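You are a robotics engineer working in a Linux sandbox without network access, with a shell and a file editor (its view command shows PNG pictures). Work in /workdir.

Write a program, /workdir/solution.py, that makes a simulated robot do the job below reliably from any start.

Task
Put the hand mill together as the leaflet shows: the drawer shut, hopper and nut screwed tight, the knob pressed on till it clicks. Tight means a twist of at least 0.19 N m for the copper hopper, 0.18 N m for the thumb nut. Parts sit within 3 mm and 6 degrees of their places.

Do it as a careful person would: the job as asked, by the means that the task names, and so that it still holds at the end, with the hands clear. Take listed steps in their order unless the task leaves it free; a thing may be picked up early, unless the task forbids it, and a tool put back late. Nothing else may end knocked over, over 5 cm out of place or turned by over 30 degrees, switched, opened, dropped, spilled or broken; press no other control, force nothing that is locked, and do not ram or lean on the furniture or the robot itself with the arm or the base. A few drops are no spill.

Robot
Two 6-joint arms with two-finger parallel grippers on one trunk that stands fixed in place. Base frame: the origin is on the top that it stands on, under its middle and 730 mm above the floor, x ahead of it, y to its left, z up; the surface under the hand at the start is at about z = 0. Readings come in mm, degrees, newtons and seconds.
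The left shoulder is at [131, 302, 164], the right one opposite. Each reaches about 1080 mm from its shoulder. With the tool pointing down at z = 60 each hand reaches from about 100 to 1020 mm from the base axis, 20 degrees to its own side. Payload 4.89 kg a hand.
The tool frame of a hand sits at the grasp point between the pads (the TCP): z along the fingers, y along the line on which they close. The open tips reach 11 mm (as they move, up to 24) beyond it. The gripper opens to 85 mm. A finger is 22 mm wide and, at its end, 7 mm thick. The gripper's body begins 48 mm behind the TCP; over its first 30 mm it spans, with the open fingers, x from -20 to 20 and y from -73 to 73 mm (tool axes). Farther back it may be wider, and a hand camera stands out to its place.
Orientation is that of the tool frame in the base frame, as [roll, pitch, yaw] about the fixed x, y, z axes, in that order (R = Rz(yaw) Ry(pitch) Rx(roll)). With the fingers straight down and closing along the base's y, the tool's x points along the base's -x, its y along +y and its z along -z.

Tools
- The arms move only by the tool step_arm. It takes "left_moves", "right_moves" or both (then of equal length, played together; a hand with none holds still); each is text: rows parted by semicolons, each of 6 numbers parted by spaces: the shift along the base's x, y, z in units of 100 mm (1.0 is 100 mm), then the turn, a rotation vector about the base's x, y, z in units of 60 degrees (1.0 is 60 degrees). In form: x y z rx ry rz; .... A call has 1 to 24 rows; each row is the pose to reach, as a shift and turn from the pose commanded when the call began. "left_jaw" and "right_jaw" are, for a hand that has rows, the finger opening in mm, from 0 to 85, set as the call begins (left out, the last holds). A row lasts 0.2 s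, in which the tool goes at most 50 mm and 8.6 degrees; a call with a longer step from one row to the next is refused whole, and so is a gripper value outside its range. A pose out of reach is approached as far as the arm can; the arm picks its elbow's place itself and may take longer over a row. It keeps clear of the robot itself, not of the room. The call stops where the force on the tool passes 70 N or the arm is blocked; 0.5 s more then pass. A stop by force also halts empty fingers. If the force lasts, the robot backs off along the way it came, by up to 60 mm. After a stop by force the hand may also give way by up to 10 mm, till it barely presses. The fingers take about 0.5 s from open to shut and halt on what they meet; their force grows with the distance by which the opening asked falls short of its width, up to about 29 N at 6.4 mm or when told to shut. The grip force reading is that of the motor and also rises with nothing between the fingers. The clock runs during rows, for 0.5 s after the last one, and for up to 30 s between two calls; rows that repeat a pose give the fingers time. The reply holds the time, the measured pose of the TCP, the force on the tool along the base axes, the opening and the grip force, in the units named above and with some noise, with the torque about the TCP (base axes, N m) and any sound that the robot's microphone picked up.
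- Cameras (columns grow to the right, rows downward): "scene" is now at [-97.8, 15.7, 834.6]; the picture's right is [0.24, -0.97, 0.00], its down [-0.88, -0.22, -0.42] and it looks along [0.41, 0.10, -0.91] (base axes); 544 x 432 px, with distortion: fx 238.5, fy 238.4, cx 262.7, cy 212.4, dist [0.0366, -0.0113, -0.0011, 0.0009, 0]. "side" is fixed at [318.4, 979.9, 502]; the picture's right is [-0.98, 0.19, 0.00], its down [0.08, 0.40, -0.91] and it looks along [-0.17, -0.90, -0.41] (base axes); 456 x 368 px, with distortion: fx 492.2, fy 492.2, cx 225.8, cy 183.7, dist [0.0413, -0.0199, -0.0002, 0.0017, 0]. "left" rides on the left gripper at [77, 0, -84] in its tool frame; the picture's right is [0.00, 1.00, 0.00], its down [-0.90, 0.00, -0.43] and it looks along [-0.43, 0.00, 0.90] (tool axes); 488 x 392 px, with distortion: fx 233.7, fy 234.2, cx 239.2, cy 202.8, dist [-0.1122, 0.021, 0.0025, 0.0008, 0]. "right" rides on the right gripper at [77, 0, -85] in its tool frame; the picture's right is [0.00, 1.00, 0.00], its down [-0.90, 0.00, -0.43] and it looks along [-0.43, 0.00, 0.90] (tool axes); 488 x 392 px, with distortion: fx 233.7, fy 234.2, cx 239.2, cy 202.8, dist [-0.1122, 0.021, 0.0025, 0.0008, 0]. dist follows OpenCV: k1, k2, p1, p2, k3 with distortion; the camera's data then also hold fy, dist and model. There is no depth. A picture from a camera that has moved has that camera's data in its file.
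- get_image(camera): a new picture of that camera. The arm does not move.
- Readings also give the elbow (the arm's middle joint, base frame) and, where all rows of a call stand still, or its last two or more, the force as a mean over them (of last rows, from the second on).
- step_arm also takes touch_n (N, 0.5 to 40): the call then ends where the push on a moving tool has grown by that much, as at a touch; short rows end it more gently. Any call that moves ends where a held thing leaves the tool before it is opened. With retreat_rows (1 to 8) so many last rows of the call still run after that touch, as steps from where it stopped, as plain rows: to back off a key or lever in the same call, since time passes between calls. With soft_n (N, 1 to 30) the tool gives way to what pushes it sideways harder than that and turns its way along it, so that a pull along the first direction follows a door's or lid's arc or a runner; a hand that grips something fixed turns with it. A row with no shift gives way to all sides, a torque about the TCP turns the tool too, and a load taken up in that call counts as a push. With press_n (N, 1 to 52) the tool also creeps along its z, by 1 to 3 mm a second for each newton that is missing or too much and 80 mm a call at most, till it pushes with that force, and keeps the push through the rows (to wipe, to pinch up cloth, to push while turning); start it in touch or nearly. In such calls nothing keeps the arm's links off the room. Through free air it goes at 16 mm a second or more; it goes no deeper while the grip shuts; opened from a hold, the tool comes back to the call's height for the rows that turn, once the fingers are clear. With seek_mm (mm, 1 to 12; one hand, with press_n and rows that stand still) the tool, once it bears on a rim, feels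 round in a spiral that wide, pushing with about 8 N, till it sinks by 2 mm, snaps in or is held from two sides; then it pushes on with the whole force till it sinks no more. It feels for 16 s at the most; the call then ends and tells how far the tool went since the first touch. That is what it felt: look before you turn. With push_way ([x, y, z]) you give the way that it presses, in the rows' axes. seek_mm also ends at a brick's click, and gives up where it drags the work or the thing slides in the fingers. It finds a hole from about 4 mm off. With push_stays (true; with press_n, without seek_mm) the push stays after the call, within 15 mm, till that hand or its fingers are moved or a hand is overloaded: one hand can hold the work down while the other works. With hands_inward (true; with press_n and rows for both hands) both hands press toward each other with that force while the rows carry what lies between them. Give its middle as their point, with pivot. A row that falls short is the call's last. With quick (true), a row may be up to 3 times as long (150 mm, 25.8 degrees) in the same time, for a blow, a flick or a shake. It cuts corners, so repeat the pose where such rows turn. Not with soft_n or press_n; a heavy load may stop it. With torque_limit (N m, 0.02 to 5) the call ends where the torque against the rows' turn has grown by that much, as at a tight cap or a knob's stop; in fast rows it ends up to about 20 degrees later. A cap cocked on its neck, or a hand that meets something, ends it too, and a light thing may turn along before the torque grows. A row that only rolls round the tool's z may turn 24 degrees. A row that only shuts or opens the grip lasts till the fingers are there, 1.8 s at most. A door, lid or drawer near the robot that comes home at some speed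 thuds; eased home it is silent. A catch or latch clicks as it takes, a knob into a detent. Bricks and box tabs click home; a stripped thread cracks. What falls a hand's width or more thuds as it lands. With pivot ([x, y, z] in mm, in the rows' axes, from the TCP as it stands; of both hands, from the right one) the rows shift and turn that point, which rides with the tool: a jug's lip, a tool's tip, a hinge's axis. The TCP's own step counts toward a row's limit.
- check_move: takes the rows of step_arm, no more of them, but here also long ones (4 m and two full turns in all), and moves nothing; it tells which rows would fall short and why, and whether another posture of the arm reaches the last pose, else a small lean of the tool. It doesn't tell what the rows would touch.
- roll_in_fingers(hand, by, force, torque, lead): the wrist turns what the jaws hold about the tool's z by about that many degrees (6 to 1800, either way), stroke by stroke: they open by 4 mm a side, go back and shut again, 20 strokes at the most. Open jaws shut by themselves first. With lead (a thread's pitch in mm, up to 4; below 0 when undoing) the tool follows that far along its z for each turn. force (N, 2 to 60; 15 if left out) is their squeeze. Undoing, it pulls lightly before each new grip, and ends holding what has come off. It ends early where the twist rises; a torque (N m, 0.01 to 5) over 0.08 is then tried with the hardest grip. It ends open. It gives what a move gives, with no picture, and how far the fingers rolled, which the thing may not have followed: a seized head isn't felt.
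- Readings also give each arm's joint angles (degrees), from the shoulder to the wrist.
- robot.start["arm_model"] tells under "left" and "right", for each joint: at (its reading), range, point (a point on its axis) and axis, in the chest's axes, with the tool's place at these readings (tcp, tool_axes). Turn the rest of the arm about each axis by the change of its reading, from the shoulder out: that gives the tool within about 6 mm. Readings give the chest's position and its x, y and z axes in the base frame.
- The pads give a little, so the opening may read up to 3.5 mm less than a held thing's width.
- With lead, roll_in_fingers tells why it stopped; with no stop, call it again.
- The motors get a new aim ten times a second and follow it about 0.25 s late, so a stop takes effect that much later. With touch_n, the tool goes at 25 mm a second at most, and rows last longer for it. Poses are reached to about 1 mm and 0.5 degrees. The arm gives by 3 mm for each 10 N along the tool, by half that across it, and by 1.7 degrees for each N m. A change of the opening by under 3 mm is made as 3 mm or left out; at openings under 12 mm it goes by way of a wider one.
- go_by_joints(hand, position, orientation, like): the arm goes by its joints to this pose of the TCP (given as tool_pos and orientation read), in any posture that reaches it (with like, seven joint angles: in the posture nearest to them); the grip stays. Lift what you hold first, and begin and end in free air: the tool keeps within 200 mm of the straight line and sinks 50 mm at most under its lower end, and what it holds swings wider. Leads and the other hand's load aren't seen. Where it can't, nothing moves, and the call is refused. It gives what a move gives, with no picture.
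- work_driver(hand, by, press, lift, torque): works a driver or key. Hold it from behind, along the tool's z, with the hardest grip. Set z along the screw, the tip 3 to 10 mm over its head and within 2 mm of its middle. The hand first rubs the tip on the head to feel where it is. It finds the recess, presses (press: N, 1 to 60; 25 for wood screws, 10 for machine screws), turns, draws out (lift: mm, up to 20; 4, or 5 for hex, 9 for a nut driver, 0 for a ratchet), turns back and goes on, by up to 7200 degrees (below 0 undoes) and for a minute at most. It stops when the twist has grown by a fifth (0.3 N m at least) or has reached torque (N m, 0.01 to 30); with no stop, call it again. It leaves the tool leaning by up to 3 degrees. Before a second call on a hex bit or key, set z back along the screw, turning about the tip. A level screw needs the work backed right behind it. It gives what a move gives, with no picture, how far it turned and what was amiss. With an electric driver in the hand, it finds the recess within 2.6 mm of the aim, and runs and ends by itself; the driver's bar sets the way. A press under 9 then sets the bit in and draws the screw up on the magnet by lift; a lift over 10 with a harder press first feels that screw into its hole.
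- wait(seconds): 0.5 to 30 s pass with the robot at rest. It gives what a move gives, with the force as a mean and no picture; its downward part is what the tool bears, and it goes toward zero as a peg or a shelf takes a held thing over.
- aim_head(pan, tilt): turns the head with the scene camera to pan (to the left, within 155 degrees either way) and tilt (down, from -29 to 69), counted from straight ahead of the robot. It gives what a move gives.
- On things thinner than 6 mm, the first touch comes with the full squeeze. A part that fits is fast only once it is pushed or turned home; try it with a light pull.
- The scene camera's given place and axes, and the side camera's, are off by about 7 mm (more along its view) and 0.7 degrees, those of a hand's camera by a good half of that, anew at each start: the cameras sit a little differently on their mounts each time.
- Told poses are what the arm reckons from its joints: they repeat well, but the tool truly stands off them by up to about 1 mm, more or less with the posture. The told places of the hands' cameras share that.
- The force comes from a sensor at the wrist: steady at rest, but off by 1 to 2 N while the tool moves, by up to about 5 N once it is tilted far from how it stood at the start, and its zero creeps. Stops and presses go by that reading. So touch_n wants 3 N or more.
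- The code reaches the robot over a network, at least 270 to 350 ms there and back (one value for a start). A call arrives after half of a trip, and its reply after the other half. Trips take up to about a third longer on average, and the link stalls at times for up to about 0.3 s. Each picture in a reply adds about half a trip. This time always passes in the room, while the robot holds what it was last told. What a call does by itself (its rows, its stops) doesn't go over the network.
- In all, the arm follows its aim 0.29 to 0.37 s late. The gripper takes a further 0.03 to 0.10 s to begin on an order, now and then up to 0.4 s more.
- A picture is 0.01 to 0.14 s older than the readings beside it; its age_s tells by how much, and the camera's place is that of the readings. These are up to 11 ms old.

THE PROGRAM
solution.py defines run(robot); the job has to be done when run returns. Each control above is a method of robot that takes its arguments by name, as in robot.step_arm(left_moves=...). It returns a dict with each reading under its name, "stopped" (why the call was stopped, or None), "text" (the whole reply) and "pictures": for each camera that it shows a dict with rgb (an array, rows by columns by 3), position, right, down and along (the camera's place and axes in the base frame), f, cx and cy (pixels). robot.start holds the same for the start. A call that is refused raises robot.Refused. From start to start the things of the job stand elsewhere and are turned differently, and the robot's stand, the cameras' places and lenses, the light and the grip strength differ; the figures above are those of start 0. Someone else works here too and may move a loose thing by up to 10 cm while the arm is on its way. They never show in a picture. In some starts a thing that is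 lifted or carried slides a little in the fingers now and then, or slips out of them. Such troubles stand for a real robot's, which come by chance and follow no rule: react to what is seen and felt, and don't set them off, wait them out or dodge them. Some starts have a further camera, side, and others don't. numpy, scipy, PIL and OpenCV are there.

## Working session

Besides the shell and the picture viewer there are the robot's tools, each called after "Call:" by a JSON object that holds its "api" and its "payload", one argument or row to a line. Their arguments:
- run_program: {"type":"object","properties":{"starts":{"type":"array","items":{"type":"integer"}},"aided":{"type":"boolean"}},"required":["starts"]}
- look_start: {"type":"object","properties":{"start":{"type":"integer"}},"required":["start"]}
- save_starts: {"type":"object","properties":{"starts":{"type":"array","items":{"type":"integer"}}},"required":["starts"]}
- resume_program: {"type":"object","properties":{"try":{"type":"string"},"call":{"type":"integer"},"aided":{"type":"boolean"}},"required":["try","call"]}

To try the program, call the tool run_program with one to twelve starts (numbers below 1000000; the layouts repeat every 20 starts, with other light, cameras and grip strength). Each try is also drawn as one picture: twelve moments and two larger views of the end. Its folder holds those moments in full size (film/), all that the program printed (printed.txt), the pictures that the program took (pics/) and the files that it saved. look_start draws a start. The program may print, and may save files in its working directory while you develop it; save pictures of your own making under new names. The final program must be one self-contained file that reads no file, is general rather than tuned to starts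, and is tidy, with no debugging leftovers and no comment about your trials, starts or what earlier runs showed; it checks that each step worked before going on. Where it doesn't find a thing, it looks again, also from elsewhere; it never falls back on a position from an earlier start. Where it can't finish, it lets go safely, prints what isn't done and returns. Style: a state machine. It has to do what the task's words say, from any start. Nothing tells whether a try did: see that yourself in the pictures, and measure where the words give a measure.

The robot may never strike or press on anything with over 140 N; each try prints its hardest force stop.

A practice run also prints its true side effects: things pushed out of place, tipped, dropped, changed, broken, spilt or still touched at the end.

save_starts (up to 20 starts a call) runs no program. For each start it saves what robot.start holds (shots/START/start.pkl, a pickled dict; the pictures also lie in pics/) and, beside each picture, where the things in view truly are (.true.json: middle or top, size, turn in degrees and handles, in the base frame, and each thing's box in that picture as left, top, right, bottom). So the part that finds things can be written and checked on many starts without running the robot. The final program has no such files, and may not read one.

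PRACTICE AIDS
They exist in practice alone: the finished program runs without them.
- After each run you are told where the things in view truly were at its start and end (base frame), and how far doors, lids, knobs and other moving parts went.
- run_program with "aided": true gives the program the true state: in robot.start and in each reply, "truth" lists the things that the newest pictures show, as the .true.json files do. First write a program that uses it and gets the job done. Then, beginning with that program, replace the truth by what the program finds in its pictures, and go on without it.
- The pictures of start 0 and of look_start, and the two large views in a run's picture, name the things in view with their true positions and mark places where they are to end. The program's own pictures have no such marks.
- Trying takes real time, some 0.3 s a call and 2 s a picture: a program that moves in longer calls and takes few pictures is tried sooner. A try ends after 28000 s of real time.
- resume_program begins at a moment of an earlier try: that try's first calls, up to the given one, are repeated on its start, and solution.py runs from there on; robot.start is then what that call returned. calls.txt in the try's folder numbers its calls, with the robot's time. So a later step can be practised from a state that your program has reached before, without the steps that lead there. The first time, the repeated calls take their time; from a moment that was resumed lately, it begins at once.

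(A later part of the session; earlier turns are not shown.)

```bash
cd /workdir; cat src/45_search*
```

```text
# ======================================================================================
# Search: finding things of which nothing is known but their shape and colour.
# ======================================================================================

UPRIGHT = np.diag([1e-3, 1e-3, 1e5, 1e5, 1e5, 1e-3])   # a stiffness that lets a thing slide and turn on the table


def stiffness_in(T, *values):
    """A stiffness that is given along and about the axes of a pose."""
    axes = np.kron(np.eye(2), T[:3, :3])
    return axes @ np.diag(values) @ axes.T


def best_views(views, place, radius, blockers, count):
    """The views that show a ball best: near, unblocked, and from different sides."""
    points = place + radius * 0.7 * np.array([0 * Z, 0.3 * Z] + [heading(a) for a in range(0, 360, 45)])
    worth = np.array([(v.shows(v.project(points)) & v.unblocked(points, blockers)).mean() ** 3
                      / norm(place - v.eye) for v in views])
    ways, chosen = unit(np.reshape([place - v.eye for v in views], (-1, 3))), []
    while views and len(chosen) < count and worth.max() > 5e-5:
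        chosen.append(worth.argmax())
        worth *= np.minimum(np.linalg.norm(ways - ways[chosen[-1]], axis=1) / 0.6, 1)
    return [views[k] for k in chosen]


def grain_of(model):
    """The step in which places are tried for a model."""
    return np.clip(model.radius / 12, 3, 11)


def sweep(model, T, shifts, views, blockers):
    """For each of many shifts of a pose, roughly how well the model's edges suit the pictures."""
    got, total, middle = 0.0, 10.0, carry(T, model.middle)
    for view in views:
        trace = Trace(view, model, T, blockers, fineness=8)
        if len(trace.points) > 3:
            width = max(grain_of(model) * view.focal[0] / norm(middle - view.eye), 1.5)
            normals = trace.image(T)[2][:, None] * width * 0.8
            pixels = view.project(carry(T, trace.points)[:, None] + shifts)
            inner, outer = (sample(view.blurred(round(width)), pixels + side * normals) for side in (-1, 1))
            strength = steepness(inner - outer) / ((inner + outer).mean(2) / 2 + 25)
            merit = strength / (strength + 0.25) * trace.agreement(inner, outer) * view.shows(pixels)
            got += trace.weight @ (merit * (0.3 + likeness(inner, trace.inside[:, None])))
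            total += trace.weight.sum()
    return got / total + np.zeros(len(shifts))


class Ground:
    """A grid over the table with the heights of what loose things can rest on."""

    STEP = 4.0

    def __init__(self, low, high, supports):
        self.low = np.array(low, float)
        self.cells = np.stack(np.meshgrid(*(np.arange(a, b, self.STEP) for a, b in zip(low, high)), [0.0],
                                          indexing='ij'), -1)[:, :, 0]
        eye, points = Z * 1e6, self.cells.reshape(-1, 3)
        for model, T in supports:
            depths = model.cast(carry(inverse(T), eye), unit(points * (1, 1, 0) - eye) @ T[:3, :3])[0]
            points[:, 2] = np.maximum(points[:, 2], eye[2] + depths * unit(points - eye)[:, 2])

    def level(self, points):
        i, j = np.moveaxis(np.rint((points[..., :2] - self.low) / self.STEP).astype(int), -1, 0)
        return self.cells[np.clip(i, 0, self.cells.shape[0] - 1), np.clip(j, 0, self.cells.shape[1] - 1), 2]

    def dropped(self, model, T, shifts):
        """The level shifts of a pose, each with the height at which the model meets the ground."""
        points = carry(T, model.hull[::len(model.hull) // 90 + 1]) + shifts[:, None]
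        return shifts + Z * (self.level(points) - points[..., 2]).max(1)[:, None]

    def spread(self, model, R, place, reach):
        """A pose with the turn R, and the shifts of it that lay the model on the ground all round a place."""
        grain, T = grain_of(model), shift(place) @ R @ shift(-model.middle)
        steps = np.arange(-(reach // grain), reach // grain + 1) * grain
        shifts = self.dropped(model, T, np.array([(x, y, 0) for x in steps for y in steps if np.hypot(x, y) <= reach]))
        usual = Z * np.median(shifts[:, 2])
        return shift(usual) @ T, shifts - usual

    def rested(self, part, T):
        """The nearest pose in which a part lies flat on the ground; None if it is tilted far from all."""
        up = T[2, :3]
        spin = turn(Z * (bearing(up) - 180) * part.round)
        flat = min((carry(spin, turn(rest)[2, :3]) for rest in part.rests), key=lambda v: angle_between(v, up))
        if angle_between(flat, up) > 20:
            return None
        axis = unit(np.cross(T[:3, :3] @ flat, Z))
        T = turn_about(carry(T, part.model.middle), axis * angle_between(flat, up)) @ T
        return shift(self.dropped(part.model, T, np.zeros((1, 3)))[0]) @ T

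    def bears_flat(self, part, T):
        flat = self.rested(part, T)
        return flat is not None and abs(flat - T)[:3, :3].max() < 0.01 and abs(flat[2, 3] - T[2, 3]) < 0.5


@dataclass
class Sighting:
    pose: np.ndarray
    score: float
    views: list = ()


def best_of(sightings):
    return max(sightings, key=lambda sighting: sighting.score, default=Sighting(np.eye(4), 0.0))


def judged(model, T, views, blockers=(), credit=None):
    colour = min(colour_score(model, T, views, blockers) / 0.6, 1)
    return Sighting(T, edge_score(model, T, views, blockers, credit) * colour, views)


def scan(model, choices, views, blockers=(), stiffness=None, keep=2):
    """The likeliest poses of a model, fitted to the views. Each choice is a pose with shifts to try."""
    if not views:
        return []
    rough = []
    for T, shifts in choices:
        scores = sweep(model, T, shifts, views, blockers)
        rough.append(Sighting(shift(shifts[scores.argmax()]) @ T, scores.max()))
    rough.sort(key=lambda sighting: -sighting.score)
    pixel = norm(carry(rough[0].pose, model.middle) - views[0].eye) / views[0].focal[0]
    first = round(np.clip(1.2 * grain_of(model) / pixel, 4, 14))
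    return [fit(model, s.pose, views, (first, (first + 3) // 2, 2, 2), stiffness, blockers) for s in rough[:keep]]


def scan_upright(model, yaws, place, reach, views, ground, blockers=()):
    """The best sighting of a big thing that stands on the ground."""
    choices = [ground.spread(model, turn(Z * yaw), place, reach) for yaw in yaws]
    return best_of(judged(model, T, views, blockers) for T in scan(model, choices, views, (), UPRIGHT, keep=3))


def turns_of(part, rest):
    """Turns near enough to every way in which a part can lie in this rest."""
    count = 1 if part.round and norm(rest) % 180 == 0 else round(min(part.model.radius * 0.7, 36))
    return [turn(Z * yaw) @ turn(rest) for yaw in np.arange(count) * 360 / count]


def ways_to_lie(part):
    """Its rests, and for a round part also aslant against something."""
    return part.rests + (Y * 40,) * part.round


class Backdrop:
    """What a view would show if there were nothing but the known things."""

    def __init__(self, view, things):
        self.view = view
        grid = np.stack(np.meshgrid(np.arange(1.0, view.width + 1, 3), np.arange(1.0, view.height + 1, 3)), -1)
        self.shape, self.rays = grid.shape[:2], view.rays(grid)
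        self.depths = np.full(len(self.rays), 2000.0)
        self.add(view.screens + things)

    def add(self, things):
        """Sets `bare`, the pixels of level ground, and `corners`, where unexplained edges meet."""
        view = self.view
        self.depths = np.minimum(self.depths, depths_to(things, view.eye, self.rays))
        z = np.maximum(view.eye[2] + self.depths * self.rays[:, 2], 0).reshape(self.shape)
        high, low = ndimage.maximum_filter(z, 3), ndimage.minimum_filter(z, 3)
        self.bare = np.float32((high < 26) & (high - low < 2)).repeat(3, 0).repeat(3, 1)[:view.height, :view.width]
        scale = (0.3 + 0.7 * self.bare[..., None]) / (view.blurred(8).mean(2, keepdims=True) + 25)
        dx, dy = (np.gradient(view.blurred(2), axis=k) * scale for k in (0, 1))
        a, b, c = (cv2.GaussianBlur(product.mean(2), (0, 0), 4) for product in (dx * dx, dx * dy, dy * dy))
        self.corners = np.sqrt(np.maximum(a + c - np.hypot(a - c, 2 * b), 0))

    def signs(self, stuff):
        """Per pixel, how much speaks for a small thing of this material."""
        alike = cv2.erode(likeness(self.view.rgb, np.float32(stuff)), np.ones((3, 3)))
        return np.sqrt(self.corners * cv2.GaussianBlur(alike, (0, 0), 3))

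    def sees(self, points):
        """The numbers of the points that are in sight, with their rows, columns and distances."""
        pixels, distances = self.view.project(points), np.linalg.norm(points - self.view.eye, axis=1)
        seen = np.flatnonzero(self.view.shows(pixels, 5))
        rows, columns = np.int32(pixels[seen, ::-1].T + 0.5)
        free = ndimage.minimum_filter(self.depths.reshape(self.shape), 3)[rows // 3, columns // 3] > distances[seen] - 10
        return seen[free], rows[free], columns[free], distances[seen[free]]


class Search:
    """Finds loose parts in a set of views."""

    PLAIN, SURE, LIKELY = 0.48, 0.38, 0.2   # scores

    def __init__(self, ground, known):
        self.ground, self.known, self.backdrops = ground, list(known), {}

    def add_views(self, views):
        self.backdrops.update({view: Backdrop(view, self.known) for view in views})

    def add_things(self, things):
        self.known += things
        for backdrop in self.backdrops.values():
            backdrop.add(things)

    def spots(self, part, height, count):
        """The places where, at this height, most is seen that has a part's colour and is not known yet."""
        points = self.ground.cells.reshape(-1, 3) + height * Z
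        evidence, weights = np.zeros(len(points)), np.full(len(points), 0.3)
        for backdrop in self.backdrops.values():
            seen, rows, columns, distances = backdrop.sees(points)
            weights[seen] += (330 / distances) ** 2
            evidence[seen] += (330 / distances) ** 2 * backdrop.signs(part.model.main_stuff)[rows, columns]
        low = ndimage.maximum_filter(self.ground.cells[..., 2], 3) < 30
        evidence = (ndimage.gaussian_filter((evidence / weights).reshape(low.shape) * low, 1.5) * low).ravel()
        for _ in range(count):
            if evidence.max() > 0.03:
                place = points[evidence.argmax()] - height * Z
                evidence[np.linalg.norm((points - place)[:, :2], axis=1) < part.model.radius + 10] = 0
                yield place

    def judged(self, part, T, views):
        """Edges that known things may have caused count less, and a part can't lie inside another."""
        sighting = judged(part.model, T, views, self.known, lambda view: 0.5 + 0.5 * self.backdrops[view].bare)
        if part.blind:
            sighting.score *= 0.5 + 0.5 * hole_score(part.model, T, views)
        if any(distance(part.model, T, *placed, reach=0) < -5 for placed in self.known):
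            sighting.score *= 0.5
        return sighting

    def settled(self, part, T, views):
        """The sighting at a freely fitted pose, or lying flat if that suits the views nearly as well."""
        free, flat = self.judged(part, T, views), self.ground.rested(part, T)
        free.score *= 0.85
        if flat is None or free.score < 0.1:
            return free
        return best_of([free, self.judged(part, fit(part.model, flat, views, (3, 2, 2), UPRIGHT, self.known), views)])

    def at(self, part, place, rests, enough=1.0):
        """The best sighting of a part that covers this place, trying the rests until a score is enough."""
        model, best = part.model, best_of([])
        views = best_views(list(self.backdrops), place + Z * model.radius / 2, model.radius, self.known, 4)
        for rest in rests:
            choices = [self.ground.spread(model, R, place, model.radius) for R in turns_of(part, rest)]
            best = best_of([best] + [self.settled(part, T, views) for T in scan(model, choices, views, self.known)])
            if best.score > enough:
                break
        return best

    def best(self, part, thorough):
        """The best sighting of a part anywhere. Unless thorough, it is only looked for upright."""
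        top, best = part.model.high[2], best_of([])
        tries = [(place, part.rests[:1]) for place in self.spots(part, top - 6, 4)] if top > 100 else []
        rests = ways_to_lie(part) if thorough else part.rests[:1]
        for place, rests in tries + [(place, rests) for place in self.spots(part, 10, 5 if thorough else 2)]:
            best = best_of([best, self.at(part, place, rests, self.PLAIN)])
            if best.score > (self.SURE if thorough else self.PLAIN):
                break
        return best

    def find(self, parts):
        """The best sighting of each part. Those that are sure become known things."""
        found = {}
        for thorough, least in ((False, self.PLAIN), (True, self.SURE)):
            for part in sorted(parts, key=lambda part: part.model.main_stuff == STEEL or -part.model.radius):
                if part not in found or found[part].score <= self.PLAIN:
                    found[part] = self.best(part, thorough)
                    if found[part].score > least:
                        self.add_things([(part.model, found[part].pose)])
        return found
```

```bash
cd /workdir; cat src/50_motion*
```

```text
# ======================================================================================
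# Motion: the arms, the room that they have, and the paths that they take.
# ======================================================================================

JOINT_WEIGHTS = np.array([1, 1, 0.8, 0.5, 0.5, 0.3])


class Hitch(Exception):
    """A step did not go as planned."""


@dataclass
class Load:
    """A part in a hand, with its pose in the tool frame."""
    part: Part
    hold: np.ndarray


class Arm:
    """An arm with its hand: readings, the camera's mount, the load, and moves along given poses."""

    def __init__(self, rig, name, side):
        self.rig, self.name, self.side = rig, name, side
        start = rig.robot.start
        chest = frame(start['chest position'], start['chest axes'][2], start['chest axes'][0])
        self.linkage = Linkage(start['arm_model'][name], chest, side)
        self.mount = np.eye(4)
        self.load = None
        self.home = shift(420, -350 * side, 420) @ turn(180 * Y)
        self.waiting = self.linkage.posture(self.home)   # where it is counted on to be while the other arm works

    def reading(self, key):
        return np.array(self.rig.readings[f'{self.name}_{key}'], float)

    @property
    def pose(self):
        T = shift(self.reading('tool_pos'))
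        T[:3, :3] = Rotation.from_euler('xyz', self.reading('orientation'), degrees=True).as_matrix()
        return T

    @property
    def posture(self):
        return self.reading('joint angles')[[0, 1, 3, 4, 5, 6]]

    @property
    def gap(self):
        return float(np.clip(self.reading('finger_gap'), 0, 85))

    def rows(self, poses):
        here = self.pose
        return ';'.join(' '.join(f'{v:.5f}' for v in np.r_[(place_of(T) - place_of(here)) / 100,
                                                          turn_vector(T @ inverse(here)) / 60]) for T in poses)

    def follow(self, poses, jaw=None, **options):
        """Go through poses that lie a row apart; returns why the arm stopped early, or None."""
        if jaw is not None:
            options[f'{self.name}_jaw'] = float(np.clip(jaw, 0, 85))
        for first in range(0, len(poses), 20):
            rows = {f'{self.name}_moves': self.rows(poses[first:first + 20])}
            reply = self.rig.call('step_arm', **rows, **options)
            if self.load and ('left the tool' in reply['text'] or self.gap < self.load.part.band[0] - 6):
                name, self.load = self.load.part.name, None
                raise Hitch(f'the {name} slipped out of the fingers')
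            if reply['stopped'] or 'out of reach' in reply['text']:
                return reply['stopped'] or 'out of reach'
        return None

    def line(self, T, pace=25.0, **options):
        """Go straight to a pose, by about `pace` mm a row."""
        here = self.pose
        count = max(norm(place_of(T) - place_of(here)) / pace, norm(turn_vector(T @ inverse(here))) / 6, 1)
        count = int(np.ceil(count))
        return self.follow([blend(here, T, (k + 1) / count) for k in range(count)], **options)

    def stay(self, rows=3, **options):
        return self.follow([self.pose] * rows, **options)

    def settle(self, T):
        """Go straight to a pose and take out what the arm misses it by."""
        for _ in range(3):
            stop = self.line(T, 10)
            if stop or norm(place_of(T) - place_of(self.pose)) < 0.25:
                break
        return stop

    def strain(self, T):
        """How awkward a pose is for this arm; None if it is out of reach."""
        posture = self.linkage.posture(T)
        if posture is None:
            return None
        _, _, elbow, _, bend, roll = posture
        return ((roll / 110) ** 2 + ((bend - 90) / 35) ** 2 + max(elbow - 140, 35 - elbow, 0) / 8
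                + max(T[1, 3] * self.side + 50, 0) / 80)

    @contextlib.contextmanager
    def stationed(self, T):
        """Count on this arm for a while to wait at a pose."""
        usual, self.waiting = self.waiting, self.linkage.posture(T)
        try:
            yield
        finally:
            self.waiting = usual

    def look(self):
        picture = self.rig.call('get_image', camera=self.name)['pictures'][self.name]
        return View(picture, self.pose, self.mount, self.screens())

    def screens(self):
        """What of the robot can stand in this hand's sight."""
        found = []
        for arm in self.rig.arms:
            links = arm.linkage
            far = links.owner < (5 if arm is self else 8)
            found += [(gripper(round(arm.gap)), arm.pose),
                      (Balls(links.balls(arm.posture)[0][0, far], links.radii[far] + 5), np.eye(4))]
        return found


class Rig:
    """The robot, and what is known to stand around it."""

    ARM_MARGIN, THING_MARGIN = 22.0, 10.0

    def __init__(self, robot):
        self.robot, self.readings, self.reply = robot, dict(robot.start), robot.start
        self.arms = [Arm(self, 'left', -1), Arm(self, 'right', 1)]
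        self.things = {'pole': (POLE, np.eye(4))}
        self.bounds = np.array([(-1000.0, -600.0, 0.0), (650.0, 600.0, 1100.0)])
        self.chance = np.random.default_rng(0)
        self.heard = []

    def call(self, control, **arguments):
        try:
            self.reply = getattr(self.robot, control)(**arguments)
        except self.robot.Refused as refusal:
            raise Hitch(f'{control} was refused: {refusal}')
        self.readings.update(self.reply)
        self.heard += [line for line in self.reply['text'].splitlines() if line.startswith('heard')]
        return self.reply

    @contextlib.contextmanager
    def supposing(self, **changes):
        """Reckon for a while with things placed otherwise; None leaves a thing out."""
        real = self.things
        self.things = {name: placed for name, placed in {**real, **changes}.items() if placed}
        try:
            yield
        finally:
            self.things = real

    def other(self, arm):
        return self.arms[arm is self.arms[0]]

    def nearer_first(self, place):
        return sorted(self.arms, key=lambda arm: place[1] * arm.side)

    def employ(self, arm):
        """Have the other arm wait where it is counted on to be."""
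        other = self.other(arm)
        if abs(other.posture - other.waiting).max() > 5:
            self.travel(other, other.linkage.poses(other.waiting)[0])

    def arm_room(self, arm, postures, partner=None, whole=True, load=None):
        """For each posture, by how much the arm stays outside all margins.

        `partner` is the other arm's posture. Unless `whole`, hand and load are left to closer checks.
        """
        links, other, load = arm.linkage, self.other(arm), load or arm.load
        balls, poses = links.balls(postures)
        others = other.linkage.balls(other.posture if partner is None else partner)[0]
        hand = (links.owner == 8) & (not whole)
        room = np.min([links.own_room(balls),
                       ball_gap(balls[:, ~hand], links.radii[~hand], others, links.radii) - self.ARM_MARGIN,
                       ball_gap(balls, links.radii, others[:, ~hand], links.radii[~hand]) - self.ARM_MARGIN], axis=0)
        moving = (links.owner >= 2) & ~hand
        balls, radii = balls[:, moving], links.radii[moving]
        if whole and load:
            hull = load.part.model.hull
            points = carry(load.hold, hull[::len(hull) // 40 + 1])
            balls, radii = np.hstack([balls, carry_all(poses, points)]), np.r_[radii, np.full(len(points), 4.0)]
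        gaps = np.minimum(balls - self.bounds[0], self.bounds[1] - balls).min(-1)
        for model, T in self.things.values():
            gaps = np.minimum(gaps, model.gap_within(carry(inverse(T), balls), 100))
        return np.minimum(room, (gaps - radii).min(1) - self.THING_MARGIN)

    def route(self, arm, goal):
        """Postures from the present one to the goal, between which the joints can move evenly."""
        links, ends = arm.linkage, np.array([arm.posture, goal])
        lack = min(self.arm_room(arm, ends[:1])[0], 0) - 2

        def advance(a, b):
            """The last free posture on the way from a to b. A margin broken at the start must soon be regained."""
            line = between(a, b, 1.0)
            away = np.linalg.norm((line - ends[0]) * JOINT_WEIGHTS, axis=1)
            free = self.arm_room(arm, line) >= np.interp(away, (4, 20), (lack, -2))
            free &= (abs(line[:, 4] - 90) < 72) & (line[:, 2] > 12)
            return b if free.all() else line[max(free.argmin() - 3, 0)]

        def grow(tree, aim):
            """Trees are lists of branches, each of which runs from the root to a tip."""
            branch = min(tree, key=lambda branch: norm((branch[-1] - aim) * JOINT_WEIGHTS))
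            tree.append(branch + [advance(branch[-1], aim)])
            return tree[-1]

        if self.arm_room(arm, goal)[0] < -2:
            return None
        raised = [links.posture(shift(0, 0, up) @ T) for up in (60, 130, 220) for T in links.poses(ends)]
        aims = [goal] + [q for q in raised if q is not None]
        trees = [[[end]] for end in ends]
        for attempt in range(400):
            aim = aims[attempt] if attempt < len(aims) else np.clip(
                aims[self.chance.integers(len(aims))] + self.chance.normal(size=6) * 16 / JOINT_WEIGHTS,
                links.limits[:, 0] + 5, links.limits[:, 1] - 5)
            side = attempt // 2 % 2 if attempt >= len(aims) else max(attempt - 1, 0) % 2
            first = grow(trees[side], aim)
            second = grow(trees[1 - side], first[-1])
            if second[-1] is first[-1]:
                path = first + second[-2::-1]
                return shortened(path[::-1] if side else path, lambda a, b: advance(a, b) is b)
        return None

    def travel(self, arm, T, jaw=None):
        """Take the hand through free air to a pose."""
        goal = arm.linkage.posture(T)
        path = None if goal is None else self.route(arm, goal)
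        if path is None:
            raise Hitch(f'the {arm.name} arm finds no way')
        poses = arm.linkage.poses(np.vstack([between(a, b, 0.2) for a, b in zip(path, path[1:])]))
        turns = Rotation.from_matrix(poses[1:, :3, :3] @ poses[:-1, :3, :3].transpose(0, 2, 1)).magnitude()
        steps = np.maximum(np.linalg.norm(np.diff(poses[:, :3, 3], axis=0), axis=1) / (30 if arm.load else 38),
                           np.degrees(turns) / 6.5)
        marks = np.searchsorted(np.cumsum(steps), np.linspace(0, steps.sum(), int(steps.sum()) + 2)[1:-1])
        stop = arm.follow(list(poses[marks]) + [T], jaw)
        if stop:
            raise Hitch(f'the {arm.name} arm was stopped on its way: {stop}')


def between(a, b, step):
    return np.linspace(a, b, int(abs((b - a) * JOINT_WEIGHTS).max() / step) + 2)


def shortened(path, joins):
    """Cut the corners of a path wherever `joins` allows the direct way."""
    for _ in range(2):
        points = [q for a, b in zip(path, path[1:]) for q in np.linspace(a, b, 5)[:-1]] + [path[-1]]
        path, at = [points[0]], 0
        while at < len(points) - 1:
            at = next((k for k in range(len(points) - 1, at + 1, -1) if joins(points[at], points[k])), at + 1)
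            path.append(points[at])
        path.reverse()
    return path
```

```bash
cd /workdir; cat src/55_bench*
```

```text
# ======================================================================================
# The bench: what is known of the table and the mill, and the looks that keep it true.
# ======================================================================================

def pointing(place, yaw=0.0, lean=0.0):
    """A tool pose with the fingers down, turned by `yaw`, then leant so that the camera's side rises."""
    return shift(place) @ turn(Z * yaw) @ turn(Y * (180 + lean))


def viewpoint(target, yaw, lean, away):
    """The tool pose at which the camera sees a target from this far, well clear of the fingers."""
    T = pointing((0, 0, 0), yaw, lean)
    return shift(target - carry(T @ CAMERA @ turn(X * 14), Z * away)) @ T


def block(xs, ys, zs, at=None):
    """A space that the arms keep out of while it is not known what stands there."""
    return Model(Box(BACKDROP, xs, ys, zs, at))


class Bench:
    # For the left arm; the right one mirrors them. Sweeps: x and y from the board's middle, yaw, lean.
    SWEEPS = ((50, 330, 0, 0), (-60, 330, 90, 0), (-190, 100, -30, 10), (-100, 290, -150, 5))
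    ROUND_VIEWS = ((-150, 0), (-80, -30), (0, -25), (80, 0), (-60, 30))
    FIRM = ('spindle', 'ring', 'hopper', 'lid', 'collar')   # parts that mark the mill's axis once they are in

    def __init__(self, rig):
        self.rig = rig
        self.seated = []      # names of the parts that are in the mill
        self.proof = {}       # per loose part, the views that show it as it lies
        self.studied = set()  # (part, arm) where that arm has seen it from close by
        self.last_seen = {}   # per part, where it was last known to be
        self.ground = None

    # ---- What is known ----

    def pose(self, name):
        return self.rig.things[name][1]

    def middle(self, name):
        return carry(self.pose(name), self.rig.things[name][0].middle)

    def others(self, *names):
        """All known things but the named ones, and the parts in the hands."""
        held = [(arm.load.part.model, arm.pose @ arm.load.hold) for arm in self.rig.arms if arm.load]
        return held + [placed for name, placed in self.rig.things.items()
                       if name not in names and not name.startswith('unseen')]

    def note(self, part, T, views=(), seated=False):
        self.forget(part)
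        self.rig.things[part.name], self.proof[part] = (part.model, T), list(views)
        self.seated += [part.name] * seated

    def forget(self, part):
        if part.name in self.rig.things:
            self.last_seen[part] = self.middle(part.name)
            del self.rig.things[part.name]
        self.seated = [name for name in self.seated if name != part.name]
        self.studied -= {(part, arm) for arm in self.rig.arms}

    def crank_turn(self):
        """Which way the crank points, in the stand's frame."""
        return bearing((inverse(self.pose('stand')) @ self.pose('crank'))[:3, 0])

    def seat(self, part, spin=0.0):
        """Where a part belongs. The knob's seat goes round with the crank."""
        around = self.crank_turn() if part.name == 'knob' else 0.0
        return self.pose('stand') @ turn(Z * around) @ shift(part.seat) @ turn(Z * spin)

    def entry(self, part, spin=0.0):
        """A part's poses on its way out of the mill."""
        return [shift(self.pose('stand')[:3, :3] @ offset) @ self.seat(part, spin) for offset in part.entry]

    def off_seat(self, part):
        """By how much a part in the mill misses its seat, in mm and in degrees of tilt."""
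        T, seat = self.pose(part.name), self.seat(part)
        return norm(place_of(T) - place_of(seat)), angle_between(T[:3, 2], Z)

    def map_ground(self):
        middle = place_of(self.pose('board'))[:2]
        supports = [self.rig.things['board'], self.rig.things['stand']]
        supports += [(LEAFLET, T) for model, T in self.rig.things.values() if model is EASEL]
        self.ground = Ground(middle - (420, 600), middle + (300, 600), supports)

    # ---- Looking ----

    def look_at(self, arm, target, yaw, lean, away):
        """A list with one view of the target, from as near to the wanted side as the arm gets; else empty."""
        self.rig.employ(arm)
        changes = itertools.product((0, 30, 60), (0, -20, 20, -40, 40), (0, -10, 10, 25))
        for farther, turned, leant in sorted(changes, key=lambda c: c[0] / 30 + abs(c[1]) / 20 + abs(c[2]) / 10):
            T = viewpoint(target, yaw + turned, lean + leant, away + farther)
            posture = arm.linkage.posture(T)
            if posture is not None and self.rig.arm_room(arm, posture)[0] > 0 and self.rig.route(arm, posture):
                self.rig.travel(arm, T)
                return [arm.look()]
        return []

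    def look_around(self, target, away, arms=None, sides=((-110, -15), (0, -20), (110, -15))):
        """Views of a target from several sides, by the first arm that gets more than one."""
        views, turned = [], self.rig.chance.uniform(-20, 20)
        for arm in arms or self.rig.nearer_first(target):
            for yaw, lean in sides:
                views += self.look_at(arm, target, yaw + turned, lean, away)
            if len(views) > 1:
                break
        return views

    def look_over(self, arm, scatter=0.0):
        """Views of the arm's half of the table."""
        views, mirror = [], -arm.side
        for x, y, yaw, lean in self.SWEEPS + self.rig.chance.normal(size=(4, 4)) * scatter * (1, 1, 1, 0.2):
            views += self.look_at(arm, carry(self.pose('board'), (x, y * mirror, -BOARD_TOP)), yaw * mirror, lean, 330)
        return views

    # ---- The first survey ----

    def survey(self):
        """Find board, stand, leaflets and parts, and calibrate both hand cameras on the way."""
        things, views = self.rig.things, []
        things['unseen parts'] = block((215, 900), (-900, 900), (0, 130)), np.eye(4)
        things['unseen back'] = block((480, 900), (-900, 900), (0, 270)), np.eye(4)
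        self.find_board_and_stand()
        for arm in self.rig.arms:
            views += self.look_over(arm)
            for yaw, lean in self.ROUND_VIEWS:
                views += self.look_at(arm, self.middle('stand'), -yaw * arm.side, lean, 245)
            self.calibrate(arm, [view for view in views if view.mount is arm.mount])
        things['board'] = BOARD, fit(BOARD, self.pose('board'), views, (8, 5, 3, 2), UPRIGHT, self.others('board'))
        self.find_leaflets(views)
        self.map_ground()
        self.find(list(PARTS.values()), views)
        del things['unseen parts']

    def find_board_and_stand(self):
        rig, views = self.rig, []
        for x, y, z, yaw in ((330, 260, 420, 0), (360, 170, 480, 25), (300, 330, 470, -30)):
            for arm in rig.arms:
                rig.travel(arm, pointing((x, -y * arm.side, z), -yaw * arm.side))
            views += [arm.look() for arm in rig.arms]
            board = scan_upright(BOARD, range(-12, 13, 3), 300 * X, 260, views, Ground((0, 0), (9, 9), []))
            ground = Ground((-120, -600), (700, 600), [(BOARD, board.pose)])
            stand = scan_upright(STAND, range(0, 360, 10), place_of(board.pose), 130, views, ground)
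            if min(board.score, stand.score) > 0.15:
                break
        else:
            raise Hitch('the board with the stand is not to be seen')
        rig.things.update(board=(BOARD, board.pose), stand=(STAND, stand.pose))
        rig.things['unseen back'] = block((0, 150), (-540, 540), (0, 305), shift(160, 0, 0) @ turn(30 * Y)), board.pose
        x, y, _ = place_of(board.pose)
        rig.bounds[:, 1], rig.bounds[1, 0] = (y - 640, y + 690), x + 365

    def calibrate(self, arm, views):
        """Find how the hand's camera sits on its mount, from views of the stand from all sides and of the fingers."""
        stand = self.pose('stand')
        views = [view for view in views if len(Trace(view, STAND, stand).points) > 60]
        stand = fit(STAND, stand, views, (12, 10, 8, 6, 4, 3), UPRIGHT, mount=arm.mount)
        stand = fit(STAND, stand, views, (6, 4, 3, 2, 2), UPRIGHT, mount=arm.mount, marks=PAD_SIDES)
        if len(views) < 3 or judged(STAND, stand, views).score < 0.35:
            arm.mount[:] = np.eye(4)
            raise Hitch(f'the {arm.name} camera could not be calibrated')
        self.rig.things['stand'] = STAND, stand

    def find_leaflets(self, views):
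        """Once both are found, they take the place of the space kept free for them."""
        ledge, found = Ground((0, 0), (9, 9), [(block((-9, 99), (-9, 99), (0, LEAFLET.low[2])), np.eye(4))]), {}
        for side in (-1, 1):
            place = carry(self.pose('board'), (250, 240 * side, 0))
            chosen = best_views(views, place + (-50, 0, 60), 150, [], 5)
            leaflet = scan_upright(LEAFLET, range(-9, 10, 3), place, 90, chosen, ledge)
            if leaflet.score > 0.2:
                found[f'leaflet {side}'] = EASEL, leaflet.pose
        self.rig.things.update(found)
        if len(found) == 2:
            del self.rig.things['unseen back']

    # ---- Loose parts ----

    def find(self, parts, views=()):
        """Look for parts in the given views, round where they were last, then all over the table, and again."""
        def batches():
            yield views
            for part in [part for part in parts if part in self.last_seen]:
                yield self.look_around(self.last_seen[part] * (1, 1, 0) + 20 * Z, 310)
            for scatter in (0, 40, 60):
                for arm in self.rig.arms:
                    yield self.look_over(arm, scatter) + self.look_around(self.middle('stand'), 300, [arm])

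        search = Search(self.ground, self.others())
        for batch in filter(None, batches()):
            search.add_views(batch)
            for part, sighting in search.find([part for part in parts if part.name not in self.rig.things]).items():
                if sighting.score > search.LIKELY:
                    self.note(part, sighting.pose, sighting.views)
                    if sighting.score <= search.SURE and self.study(part, search=search):
                        search.add_things([self.rig.things[part.name]])
            if all(part.name in self.rig.things for part in parts):
                return
        raise Hitch('not to be seen: ' + ', '.join(part.name for part in parts if part.name not in self.rig.things))

    def study(self, part, arm=None, search=None):
        """Look at a loose part from close by and from several sides; returns whether it is there."""
        place = self.middle(part.name)
        views = self.look_around(place, 195, arm and [arm])
        close = Search(self.ground, self.others(part.name))
        close.add_views(views)
        refitted = fit(part.model, self.pose(part.name), views, (8, 5, 3, 2, 2), None, close.known)
        sighting = best_of([close.at(part, place, ways_to_lie(part)), close.settled(part, refitted, views)])
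        if search:
            search.add_views(views)
        if views and sighting.score < 0.3:
            self.forget(part)
            return False
        if views:
            self.note(part, sighting.pose, views)
        self.studied |= {(part, other) for other in self.rig.arms
                         if other is arm or any(view.mount is other.mount for view in views)}
        return True

    def refit(self, part, view):
        """Correct a part's pose by a new view; returns whether it still lies about where it did."""
        T, blockers = self.pose(part.name), self.others(part.name)
        views = [view] + [old for old in self.proof[part] if old.mount is view.mount]
        stiffness = UPRIGHT if self.ground.bears_flat(part, T) else np.eye(6) * 0.3
        T = fit(part.model, T, views, (8, 5, 3, 2, 2), stiffness, blockers)
        if len(Trace(view, part.model, T, blockers).points) > 15 and judged(part.model, T, [view], blockers).score < 0.2:
            self.forget(part)
            return False
        self.rig.things[part.name] = part.model, T
        return True

    def refit_load(self, arm, view):
        """Correct the held part's pose in the hand, in which it may have slid."""
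        load, arm.load = arm.load, None
        model, T, blockers = load.part.model, arm.pose @ load.hold, self.others()
        arm.load = load
        kept = fit(model, T, [view], (4, 3, 2, 2), stiffness_in(arm.pose, 8, 60, 20, 60, 3, 60), blockers)
        slid = fit(model, T, [view], (16, 12, 8, 5, 3, 2, 2), stiffness_in(arm.pose, 0.05, 60, 0.1, 60, 0.05, 60), blockers)
        kept, slid = (judged(model, T, [view], blockers) for T in (kept, slid))
        load.hold = inverse(arm.pose) @ (slid if slid.score > kept.score + 0.06 else kept).pose

    # ---- The mill ----

    def mill(self):
        """The stand with the parts that mark its axis, as one model, and everything else."""
        names, stand = ['stand'] + [name for name in self.seated if name in self.FIRM], self.pose('stand')
        model = joined(*((self.rig.things[name][0], inverse(stand) @ self.pose(name)) for name in names))
        return model, self.others(*names)

    def move_mill(self, stand):
        change = stand @ inverse(self.pose('stand'))
        for name in ['stand'] + self.seated:
            self.rig.things[name] = self.rig.things[name][0], change @ self.pose(name)

    def refit_mill(self, arm, views):
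        """Correct the mill's pose. If it is not where it was, look for it; returns whether the views held."""
        model, blockers = self.mill()
        found = judged(model, fit(model, self.pose('stand'), views, (7, 4, 3, 2, 2), UPRIGHT, blockers), views, blockers)
        if found.score > 0.25:
            self.move_mill(found.pose)
            return True
        place, yaw = self.middle('stand'), round(bearing(self.pose('stand')[:3, 0]))
        views = self.look_around(place, 360, [arm])
        board = Ground(place[:2] - 300, place[:2] + 300, [self.rig.things['board']])
        found = scan_upright(model, range(yaw - 60, yaw + 61, 10), place, 130, views, board, self.others('stand', *self.seated))
        if found.score < 0.25:
            raise Hitch('the mill is not to be seen')
        self.move_mill(found.pose)
        self.map_ground()
        return False

    def sight_in_mill(self, part, views):
        """Look for a part on its way into its seat. If it is there, note how it sits and return True."""
        way = self.pose('stand')[:3, :3] @ unit(part.entry[1])
        shifts = np.arange(-2.0, norm(part.entry[1]) + 4, 2)[:, None] * way
        turns = [turn(Z * spin) @ turn(Y * droop) for spin in range(0, 360, 4) for droop in (0, 7)
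                 ] if part.name == 'crank' else [np.eye(4)]
        if part.name == 'drawer':
            stiffness = stiffness_in(self.pose('stand'), 3, 0.01, 100, 100, 100, 3)
        else:
            stiffness = np.diag([0.5, 0.5, 0.3, 3, 3, 0.01] if part.name == 'crank' else [30, 30, 0.1, 3, 3, 100])
        seat, blockers = self.seat(part), self.others(part.name)
        poses = scan(part.model, [(seat @ R, shifts) for R in turns], views, blockers, stiffness)
        if part.name in self.seated:
            poses.append(fit(part.model, self.pose(part.name), views, (5, 3, 2, 2), stiffness, blockers))
        found = best_of(judged(part.model, T, views, blockers) for T in poses)
        if found.score > 0.2:
            self.note(part, found.pose, views, seated=True)
        return found.score > 0.2
```

```bash
cd /workdir; cat src/60_grasps*
```

```text
# ======================================================================================
# Planning: how a part can be taken where it lies, and set down where it is wanted.
# ======================================================================================

@dataclass(frozen=True, eq=False)
class Grip:
    """The hand's pose in a part's frame; for a round part, but for a turn about its axis."""
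    pose: np.ndarray
    cost: float


@functools.cache
def grips(part):
    """The grips in which the pads cover enough of the part."""
    width, low, high = part.band
    tip, found = fingertip(width), []
    for (rank, hold), yaw, lean, bite in itertools.product(
            enumerate(part.holds), part.yaws, range(-180, 180, 10), (12, 8, 4, 1, -2, -5)):
        pose = pointing(hold, yaw, lean) @ shift(0, 0, bite - tip)
        line = carry(inverse(pose), np.linspace((0, hold[1], low), (0, hold[1], high), 41))
        covered = ((abs(line[:, 0]) < 11) & (line[:, 2] < tip) & (line[:, 2] > tip - PAD_LENGTH)).mean()
        share = min(covered * (high - low) / min(high - low, 18), 1)
        if share > 0.5 and distance(gripper(int(width) + 12), pose, part.model, np.eye(4), reach=3) > 2:
            found.append(Grip(pose, 2 * rank + 15 * (1 - share) + 0.1 * (12 - bite)))
    return found


@dataclass
class Goal:
    """Where a part is to go: its poses where it is let go, at the mouth of its fit, and in free air."""
    path: list
    cost: float = 0.0
    spin: float = None   # its turn in the seat; None for a place on the table


@dataclass
class Taking:
    arm: Arm
    load: Load
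    opening: float
    clear: np.ndarray    # the hand's poses: in free air before the grip,
    pose: np.ndarray     # at the grip,
    lifted: np.ndarray   # and in free air after it
    aside: list = None   # the goals on the table, if the part is not bound for its seat


@dataclass
class Stance:
    """A stroke of an empty hand, and the pose in free air from which it begins."""
    arm: Arm
    stroke: list
    clear: np.ndarray
    choice: object = None


def slant_cost(T, camera_down):
    """What it costs that a hand is not upright, `camera_down` times as much if its camera sinks; None if too much."""
    tilt, roll = np.degrees(np.arccos(np.clip(-T[2, 2], -1, 1))), np.degrees(np.arcsin(min(abs(T[2, 1]), 1)))
    if tilt > 66 or roll > 28:
        return None
    return (tilt / 16 + (tilt / 25) ** 2) * (1 if T[2, 0] > 0 else camera_down) + 0.3 * roll


def upward(T):
    """The ways in which a hand may lift its load, best first."""
    return Z, unit(Z - T[:3, 2]), -T[:3, 2]


def sampled(poses, step=12.0):
    """A path through these poses in short steps."""
    return [blend(A, B, share) for A, B in zip(poses, poses[1:])
            for share in np.linspace(0, 1, int(max(apart(A, B)) / step) + 2)[:-1]] + [poses[-1]]


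def swept_hand(gap):
    """The space that a hand at this opening sweeps as it rolls."""
    hull = gripper(gap).hull
    levels = np.linspace(hull[:, 2].min(), hull[:, 2].max(), 17)
    radii = [np.hypot(*hull[abs(hull[:, 2] - z) < 8, :2].T).max() for z in levels]
    return Model(Lathe(BLACK, [(0, levels[0])] + list(zip(radii, levels)) + [(0, levels[-1])]))


class Planner:
    RELEASE = 14   # by how much the fingers open to let go
    BERTH = 2.5    # the least distance of a hand from things that it has no business with

    def __init__(self, bench):
        self.bench, self.rig = bench, bench.rig
        self.near = set()   # the loose things that the hand has business with

    def reachable(self, arm, T, whole=False, load=None):
        posture = arm.linkage.posture(T)
        return posture is not None and self.rig.arm_room(arm, posture, self.rig.other(arm).waiting, whole, load)[0] >= 0

    def fits(self, model, T, margin, berth=-np.inf, among=None):
        """Whether a placed model keeps its distance from the table and from all things."""
        near = {'board', 'stand', *self.bench.seated, *self.near}
        for name in self.rig.things if among is None else among:
            least = margin if name in near else max(margin, berth)
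            if distance(model, T, *self.rig.things[name], reach=max(least, 0) + 0.1) < least:
                return False
        return carry(T, model.hull)[:, 2].min() >= margin

    def hand_fits(self, arm, T, gap, margin=1.2):
        return self.fits(gripper(round(gap)), T, margin, self.BERTH) and self.reachable(arm, T)

    def way_out(self, arm, T, gap, load=None, least=50.0, ways=None):
        """A pose in free air that a straight line from T leads to; None if there is none."""
        back, y, start = -T[:3, 2], T[:3, 1], arm.linkage.posture(T)
        for way in () if start is None else ways or (unit(back + 0.5 * (Z - y * y[2])), back, Z):
            for length in np.arange(10.0, 230.0, 12.0):
                pose = shift(way * length) @ T
                if (not self.hand_fits(arm, pose, gap, min(length / 10, 4))
                        or abs(arm.linkage.posture(pose) - start).max() > 60
                        or load and not self.fits(load.part.model, pose @ load.hold, -2.5)):
                    break
                if length >= least and self.reachable(arm, pose, whole=True, load=load):
                    return pose
        return None

    def stroke_fits(self, arm, stroke, gap):
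        postures = [arm.linkage.posture(T) for T in stroke]
        return (all(q is not None for q in postures) and abs(np.diff(postures, axis=0)).max(initial=0) < 40
                and all(self.hand_fits(arm, T, gap) for T in stroke))

    def stance(self, choices, gap, arms=None):
        """The easiest of these (cost, stroke, choice) for an empty hand at this opening; None if none goes."""
        offers = [(cost + max(strains), Stance(arm, stroke, None, choice))
                  for cost, stroke, choice in choices for arm in arms or self.rig.arms
                  for strains in [[arm.strain(T) for T in (stroke[0], stroke[-1])]] if None not in strains]
        for _, stance in sorted(offers, key=lambda offer: offer[0]):
            arm, stroke = stance.arm, stance.stroke
            if self.stroke_fits(arm, stroke, gap) and self.way_out(arm, stroke[-1], gap) is not None:
                stance.clear = self.way_out(arm, stroke[0], gap, least=65)
                if stance.clear is not None:
                    return stance
        return None

    # ---- Goals ----

    def seat_goals(self, part, favourite=None):
        """A part's ways into its seat. Spins far from a favourite one cost more."""
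        if part.name == 'drawer':
            return [Goal(self.bench.entry(part), 0.0, 0.0)]
        first = 0.0 if favourite is None else favourite
        costs = {'crank': lambda off: abs(wrapped(off)) / 3, 'knob': lambda off: abs(wrapped(off, 180)) / 15}
        return [Goal(self.bench.entry(part, first + off), costs.get(part.name, lambda off: 0)(off), first + off)
                for off in range(0, 360, 15)]

    def free_goals(self, part, rests, near):
        """Ways to set a part down in these rests, at roomy places on the board."""
        places = carry(self.bench.pose('board'), [(x, y, BOARD_TOP) for x in range(-80, 81, 20) for y in range(-260, 261, 20)])
        drawer = PARTS['drawer']
        taken = self.bench.others('board', part.name)
        taken += [(drawer.model, T) for T in self.bench.entry(drawer) if 'drawer' not in self.bench.seated]
        room = np.min([model.gap(carry(inverse(T), places + Z * height))
                       for model, T in taken for height in (10, 40)], axis=0) - part.model.radius
        worth = np.where(room > 12, np.minimum(room, 75) - np.linalg.norm(places - near, axis=1) / 15, -np.inf)
        goals = []
        for rank in range(4):
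            if np.isfinite(worth.max()):
                place = places[worth.argmax()]
                worth[np.linalg.norm(places - place, axis=1) < 70] = -np.inf
                for rest, yaw in itertools.product(rests, range(0, 360, 30)):
                    R = turn(Z * yaw) @ turn(rest)
                    T = shift(place - carry(R, part.model.middle) * (1, 1, 0) - Z * carry(R, part.model.hull)[:, 2].min()) @ R
                    goals.append(Goal([shift(0, 0, up) @ T for up in (0, 6, 25)], 2 * rank))
        return goals

    # ---- Moves ----

    def ranked(self, arm, part, options, camera_down):
        """Of (cost, hand poses, item), the items that a quick test doesn't rule out, cheapest first."""
        options = [(cost + slant, poses, item) for cost, poses, item in options
                   if (slant := slant_cost(poses[0], camera_down)) is not None]
        if not options:
            return []
        poses = np.array([poses for _, poses, _ in options])
        hand = np.vstack([gripper(round(part.band[0] + more)).hull[more % 3::23] for more in (0, self.RELEASE)])
        points = carry_all(poses.reshape(-1, 4, 4), hand).reshape(len(options), -1, 3)
        free = points[..., 2].min(1) > 1
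        for name, (model, T) in self.rig.things.items():
            if name != part.name and free.any():
                free[free] = model.gap_within(carry(inverse(T), points[free]), 1).min(1) >= 1
        found = [(cost + strain, item) for cost, poses, item in itertools.compress(options, free)
                 if (strain := arm.strain(poses[0])) is not None and all(self.reachable(arm, T) for T in poses)]
        return [item for _, item in sorted(found, key=lambda pair: pair[0])]

    def taking(self, arm, load, P, berth):
        """How the hand gets round a part that lies at P, and lifts it; None if it can't."""
        part, T = load.part, P @ inverse(load.hold)
        width, without = part.band[0], {part.name: None}
        for opening in (width + 22, width + self.RELEASE):
            if self.fits(gripper(round(opening)), T, 1.2, berth):
                with self.rig.supposing(**without):
                    lifted = self.way_out(arm, T, width, load, ways=upward(T)) if self.hand_fits(arm, T, width) else None
                clear = None if lifted is None else self.way_out(arm, T, opening, least=70)
                if clear is not None:
                    return Taking(arm, load, opening, clear, T, lifted)
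        return None

    def giving(self, arm, load, goal):
        """The pose in free air from which the hand can bring its load to a goal and leave; None if none."""
        part, width = load.part, load.part.band[0]
        stroke = sampled([T @ inverse(load.hold) for T in goal.path])
        with self.rig.supposing(**{part.name: None}):
            loose = [name for name in self.rig.things if name not in ('board', 'stand', *self.bench.seated)]
            if not (self.stroke_fits(arm, stroke, width)
                    and all(self.fits(part.model, shift(0, 0, 3) @ T @ load.hold, 2.5, among=loose) for T in stroke)):
                return None
            clear = self.way_out(arm, stroke[-1], width, load, least=0, ways=upward(stroke[-1]))
        with self.rig.supposing(**{part.name: (part.model, goal.path[0])}):
            gap = width + self.RELEASE
            if clear is not None and self.hand_fits(arm, stroke[0], gap) and self.way_out(arm, stroke[0], gap) is not None:
                return clear
        return None

    def goals_for(self, arm, load, goals):
        options = [(goal.cost, [T @ inverse(load.hold) for T in goal.path[::2]], goal) for goal in goals]
        return self.ranked(arm, load.part, options, camera_down=2.0)

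    def placing(self, arm, load, goals):
        """The cheapest goal to which the hand can bring its load, with the pose to begin from; None if none."""
        self.near = {load.part.name}
        for goal in self.goals_for(arm, load, goals)[:12]:
            clear = self.giving(arm, load, goal)
            if clear is not None:
                return goal, clear
        return None

    def move(self, part, goals):
        """The cheapest way to take a part such that it can be brought to one of the goals; None if none."""
        P, self.near = self.bench.pose(part.name), {part.name}
        starts = [P @ turn(Z * spin) for spin in range(0, 360 if part.round else 1, 15)]
        offers, cramped = [], None
        for grip in grips(part):
            takes, gives = ([cost for T in poses if (cost := slant_cost(T @ grip.pose, down)) is not None]
                            for poses, down in ((starts, 1.0), ([goal.path[0] for goal in goals[::5]], 2.0)))
            if takes and gives:
                offers += [(grip.cost + min(takes) + min(gives) + max(P[1, 3] * arm.side + 50, 0) / 40, arm, grip)
                           for arm in self.rig.arms]
        for cost, arm, grip in sorted(offers, key=lambda offer: offer[0]):
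            if cramped and cost > cramped[0] + 3:
                break
            load = Load(part, inverse(grip.pose))
            spins = self.ranked(arm, part, [(0, [S @ grip.pose], S) for S in starts], camera_down=1.0)
            if not spins or not self.placing(arm, load, goals):
                continue
            roomy = next(filter(None, (self.taking(arm, load, S, berth=6.0) for S in spins[:10])), None)
            if roomy:
                return roomy
            narrow = cramped or next(filter(None, (self.taking(arm, load, S, self.BERTH) for S in spins[:10])), None)
            cramped = cramped or narrow and (cost, narrow)
        return cramped and cramped[1]

    def next_move(self, part, favourite=None):
        """Take a part for its seat if that can be done; else first set it, or what is in its way, aside."""
        bench = self.bench
        path = sampled(bench.entry(part), 25)
        loose = [other for other in PARTS.values()
                 if other is not part and other.name in self.rig.things and other.name not in bench.seated]
        to_path, to_part = ({other: min(distance(part.model, T, *self.rig.things[other.name], reach=80) for T in poses)
                             for other in loose} for poses in (path, [bench.pose(part.name)]))
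        in_path = [other for other in loose if to_path[other] < 4]
        taking = None if in_path else self.move(part, self.seat_goals(part, favourite))
        if taking:
            return taking
        beside = sorted((other for other in loose if to_path[other] < 30 or to_part[other] < 70), key=to_part.get)
        lying = tuple(sign * rest for rest in part.rests[1:2] for sign in (1, -1))
        for thing, rests in ([(other, other.rests[:1]) for other in in_path] + [(part, part.rests[:1]), (part, lying)]
                             + [(other, other.rests[:1]) for other in beside]):
            goals = self.free_goals(thing, rests, bench.middle(thing.name))
            taking = self.move(thing, goals)
            if taking:
                taking.aside = goals
                return taking
        return None

    # ---- Work with empty hands; strokes are planned on the mill as it stands ----

    def upright_over(self, place, gap, yaws=range(0, 360, 15), arms=None):
        """A stance with the fingers straight down and their tips at a place."""
        return self.stance([(0, [pointing(place + Z * fingertip(gap), yaw)], yaw) for yaw in yaws], gap, arms)

    def fork(self, direction, radius, lean, side):
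        """The hand's pose with its fingers on both sides of the crank's arm, leaning outward."""
        out = heading(direction)
        pose = frame(out * radius + Z * 151, -out * np.sin(np.radians(lean)) - Z * np.cos(np.radians(lean)), out * side)
        return self.bench.pose('stand') @ pose @ shift(0, 0, 7 - fingertip(14))

    def holding(self, direction):
        """Stances to hold the crank still with one hand while the other rolls the nut; None if there are none."""
        nut, rig = PARTS['nut'], self.rig
        place, gap = place_of(self.bench.entry(nut)[0]) + 2.5 * Z, nut.band[0] + 10
        sweep = {'sweep': (swept_hand(gap), pointing(place + Z * (fingertip(gap) - 3)))}
        for lean, holder in itertools.product((60, 68, 54), rig.nearer_first(place + 200 * self.outward(direction))):
            pose, roller = self.fork(direction, 58, lean, -1), rig.other(holder)
            with rig.supposing(crank=None):
                hold = self.stance([(0, [pose], lean)], 34, [holder])
            if hold and distance(gripper(18), pose, *sweep['sweep']) > 9:
                with holder.stationed(pose), rig.supposing(holder=(gripper(18), pose), nut=None):
                    roll = self.upright_over(place, gap, arms=[roller])
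                if roll:
                    return hold, roll
        return None

    def outward(self, direction):
        return self.bench.pose('stand')[:3, :3] @ heading(direction)

    def direction_to_hold(self):
        """A direction of the crank, in the stand's frame, in which it can be held even if it is a little off."""
        yaw = bearing(self.bench.pose('stand')[:3, 0])
        for slack, wanted in itertools.product((8, 0), (60, -60, 75, -75, 45, -45, 90, -90, 30, -30, 110, -110, 0)):
            if all(self.holding(wanted - yaw + off) for off in {-slack, slack}):
                return wanted - yaw
        return None
```

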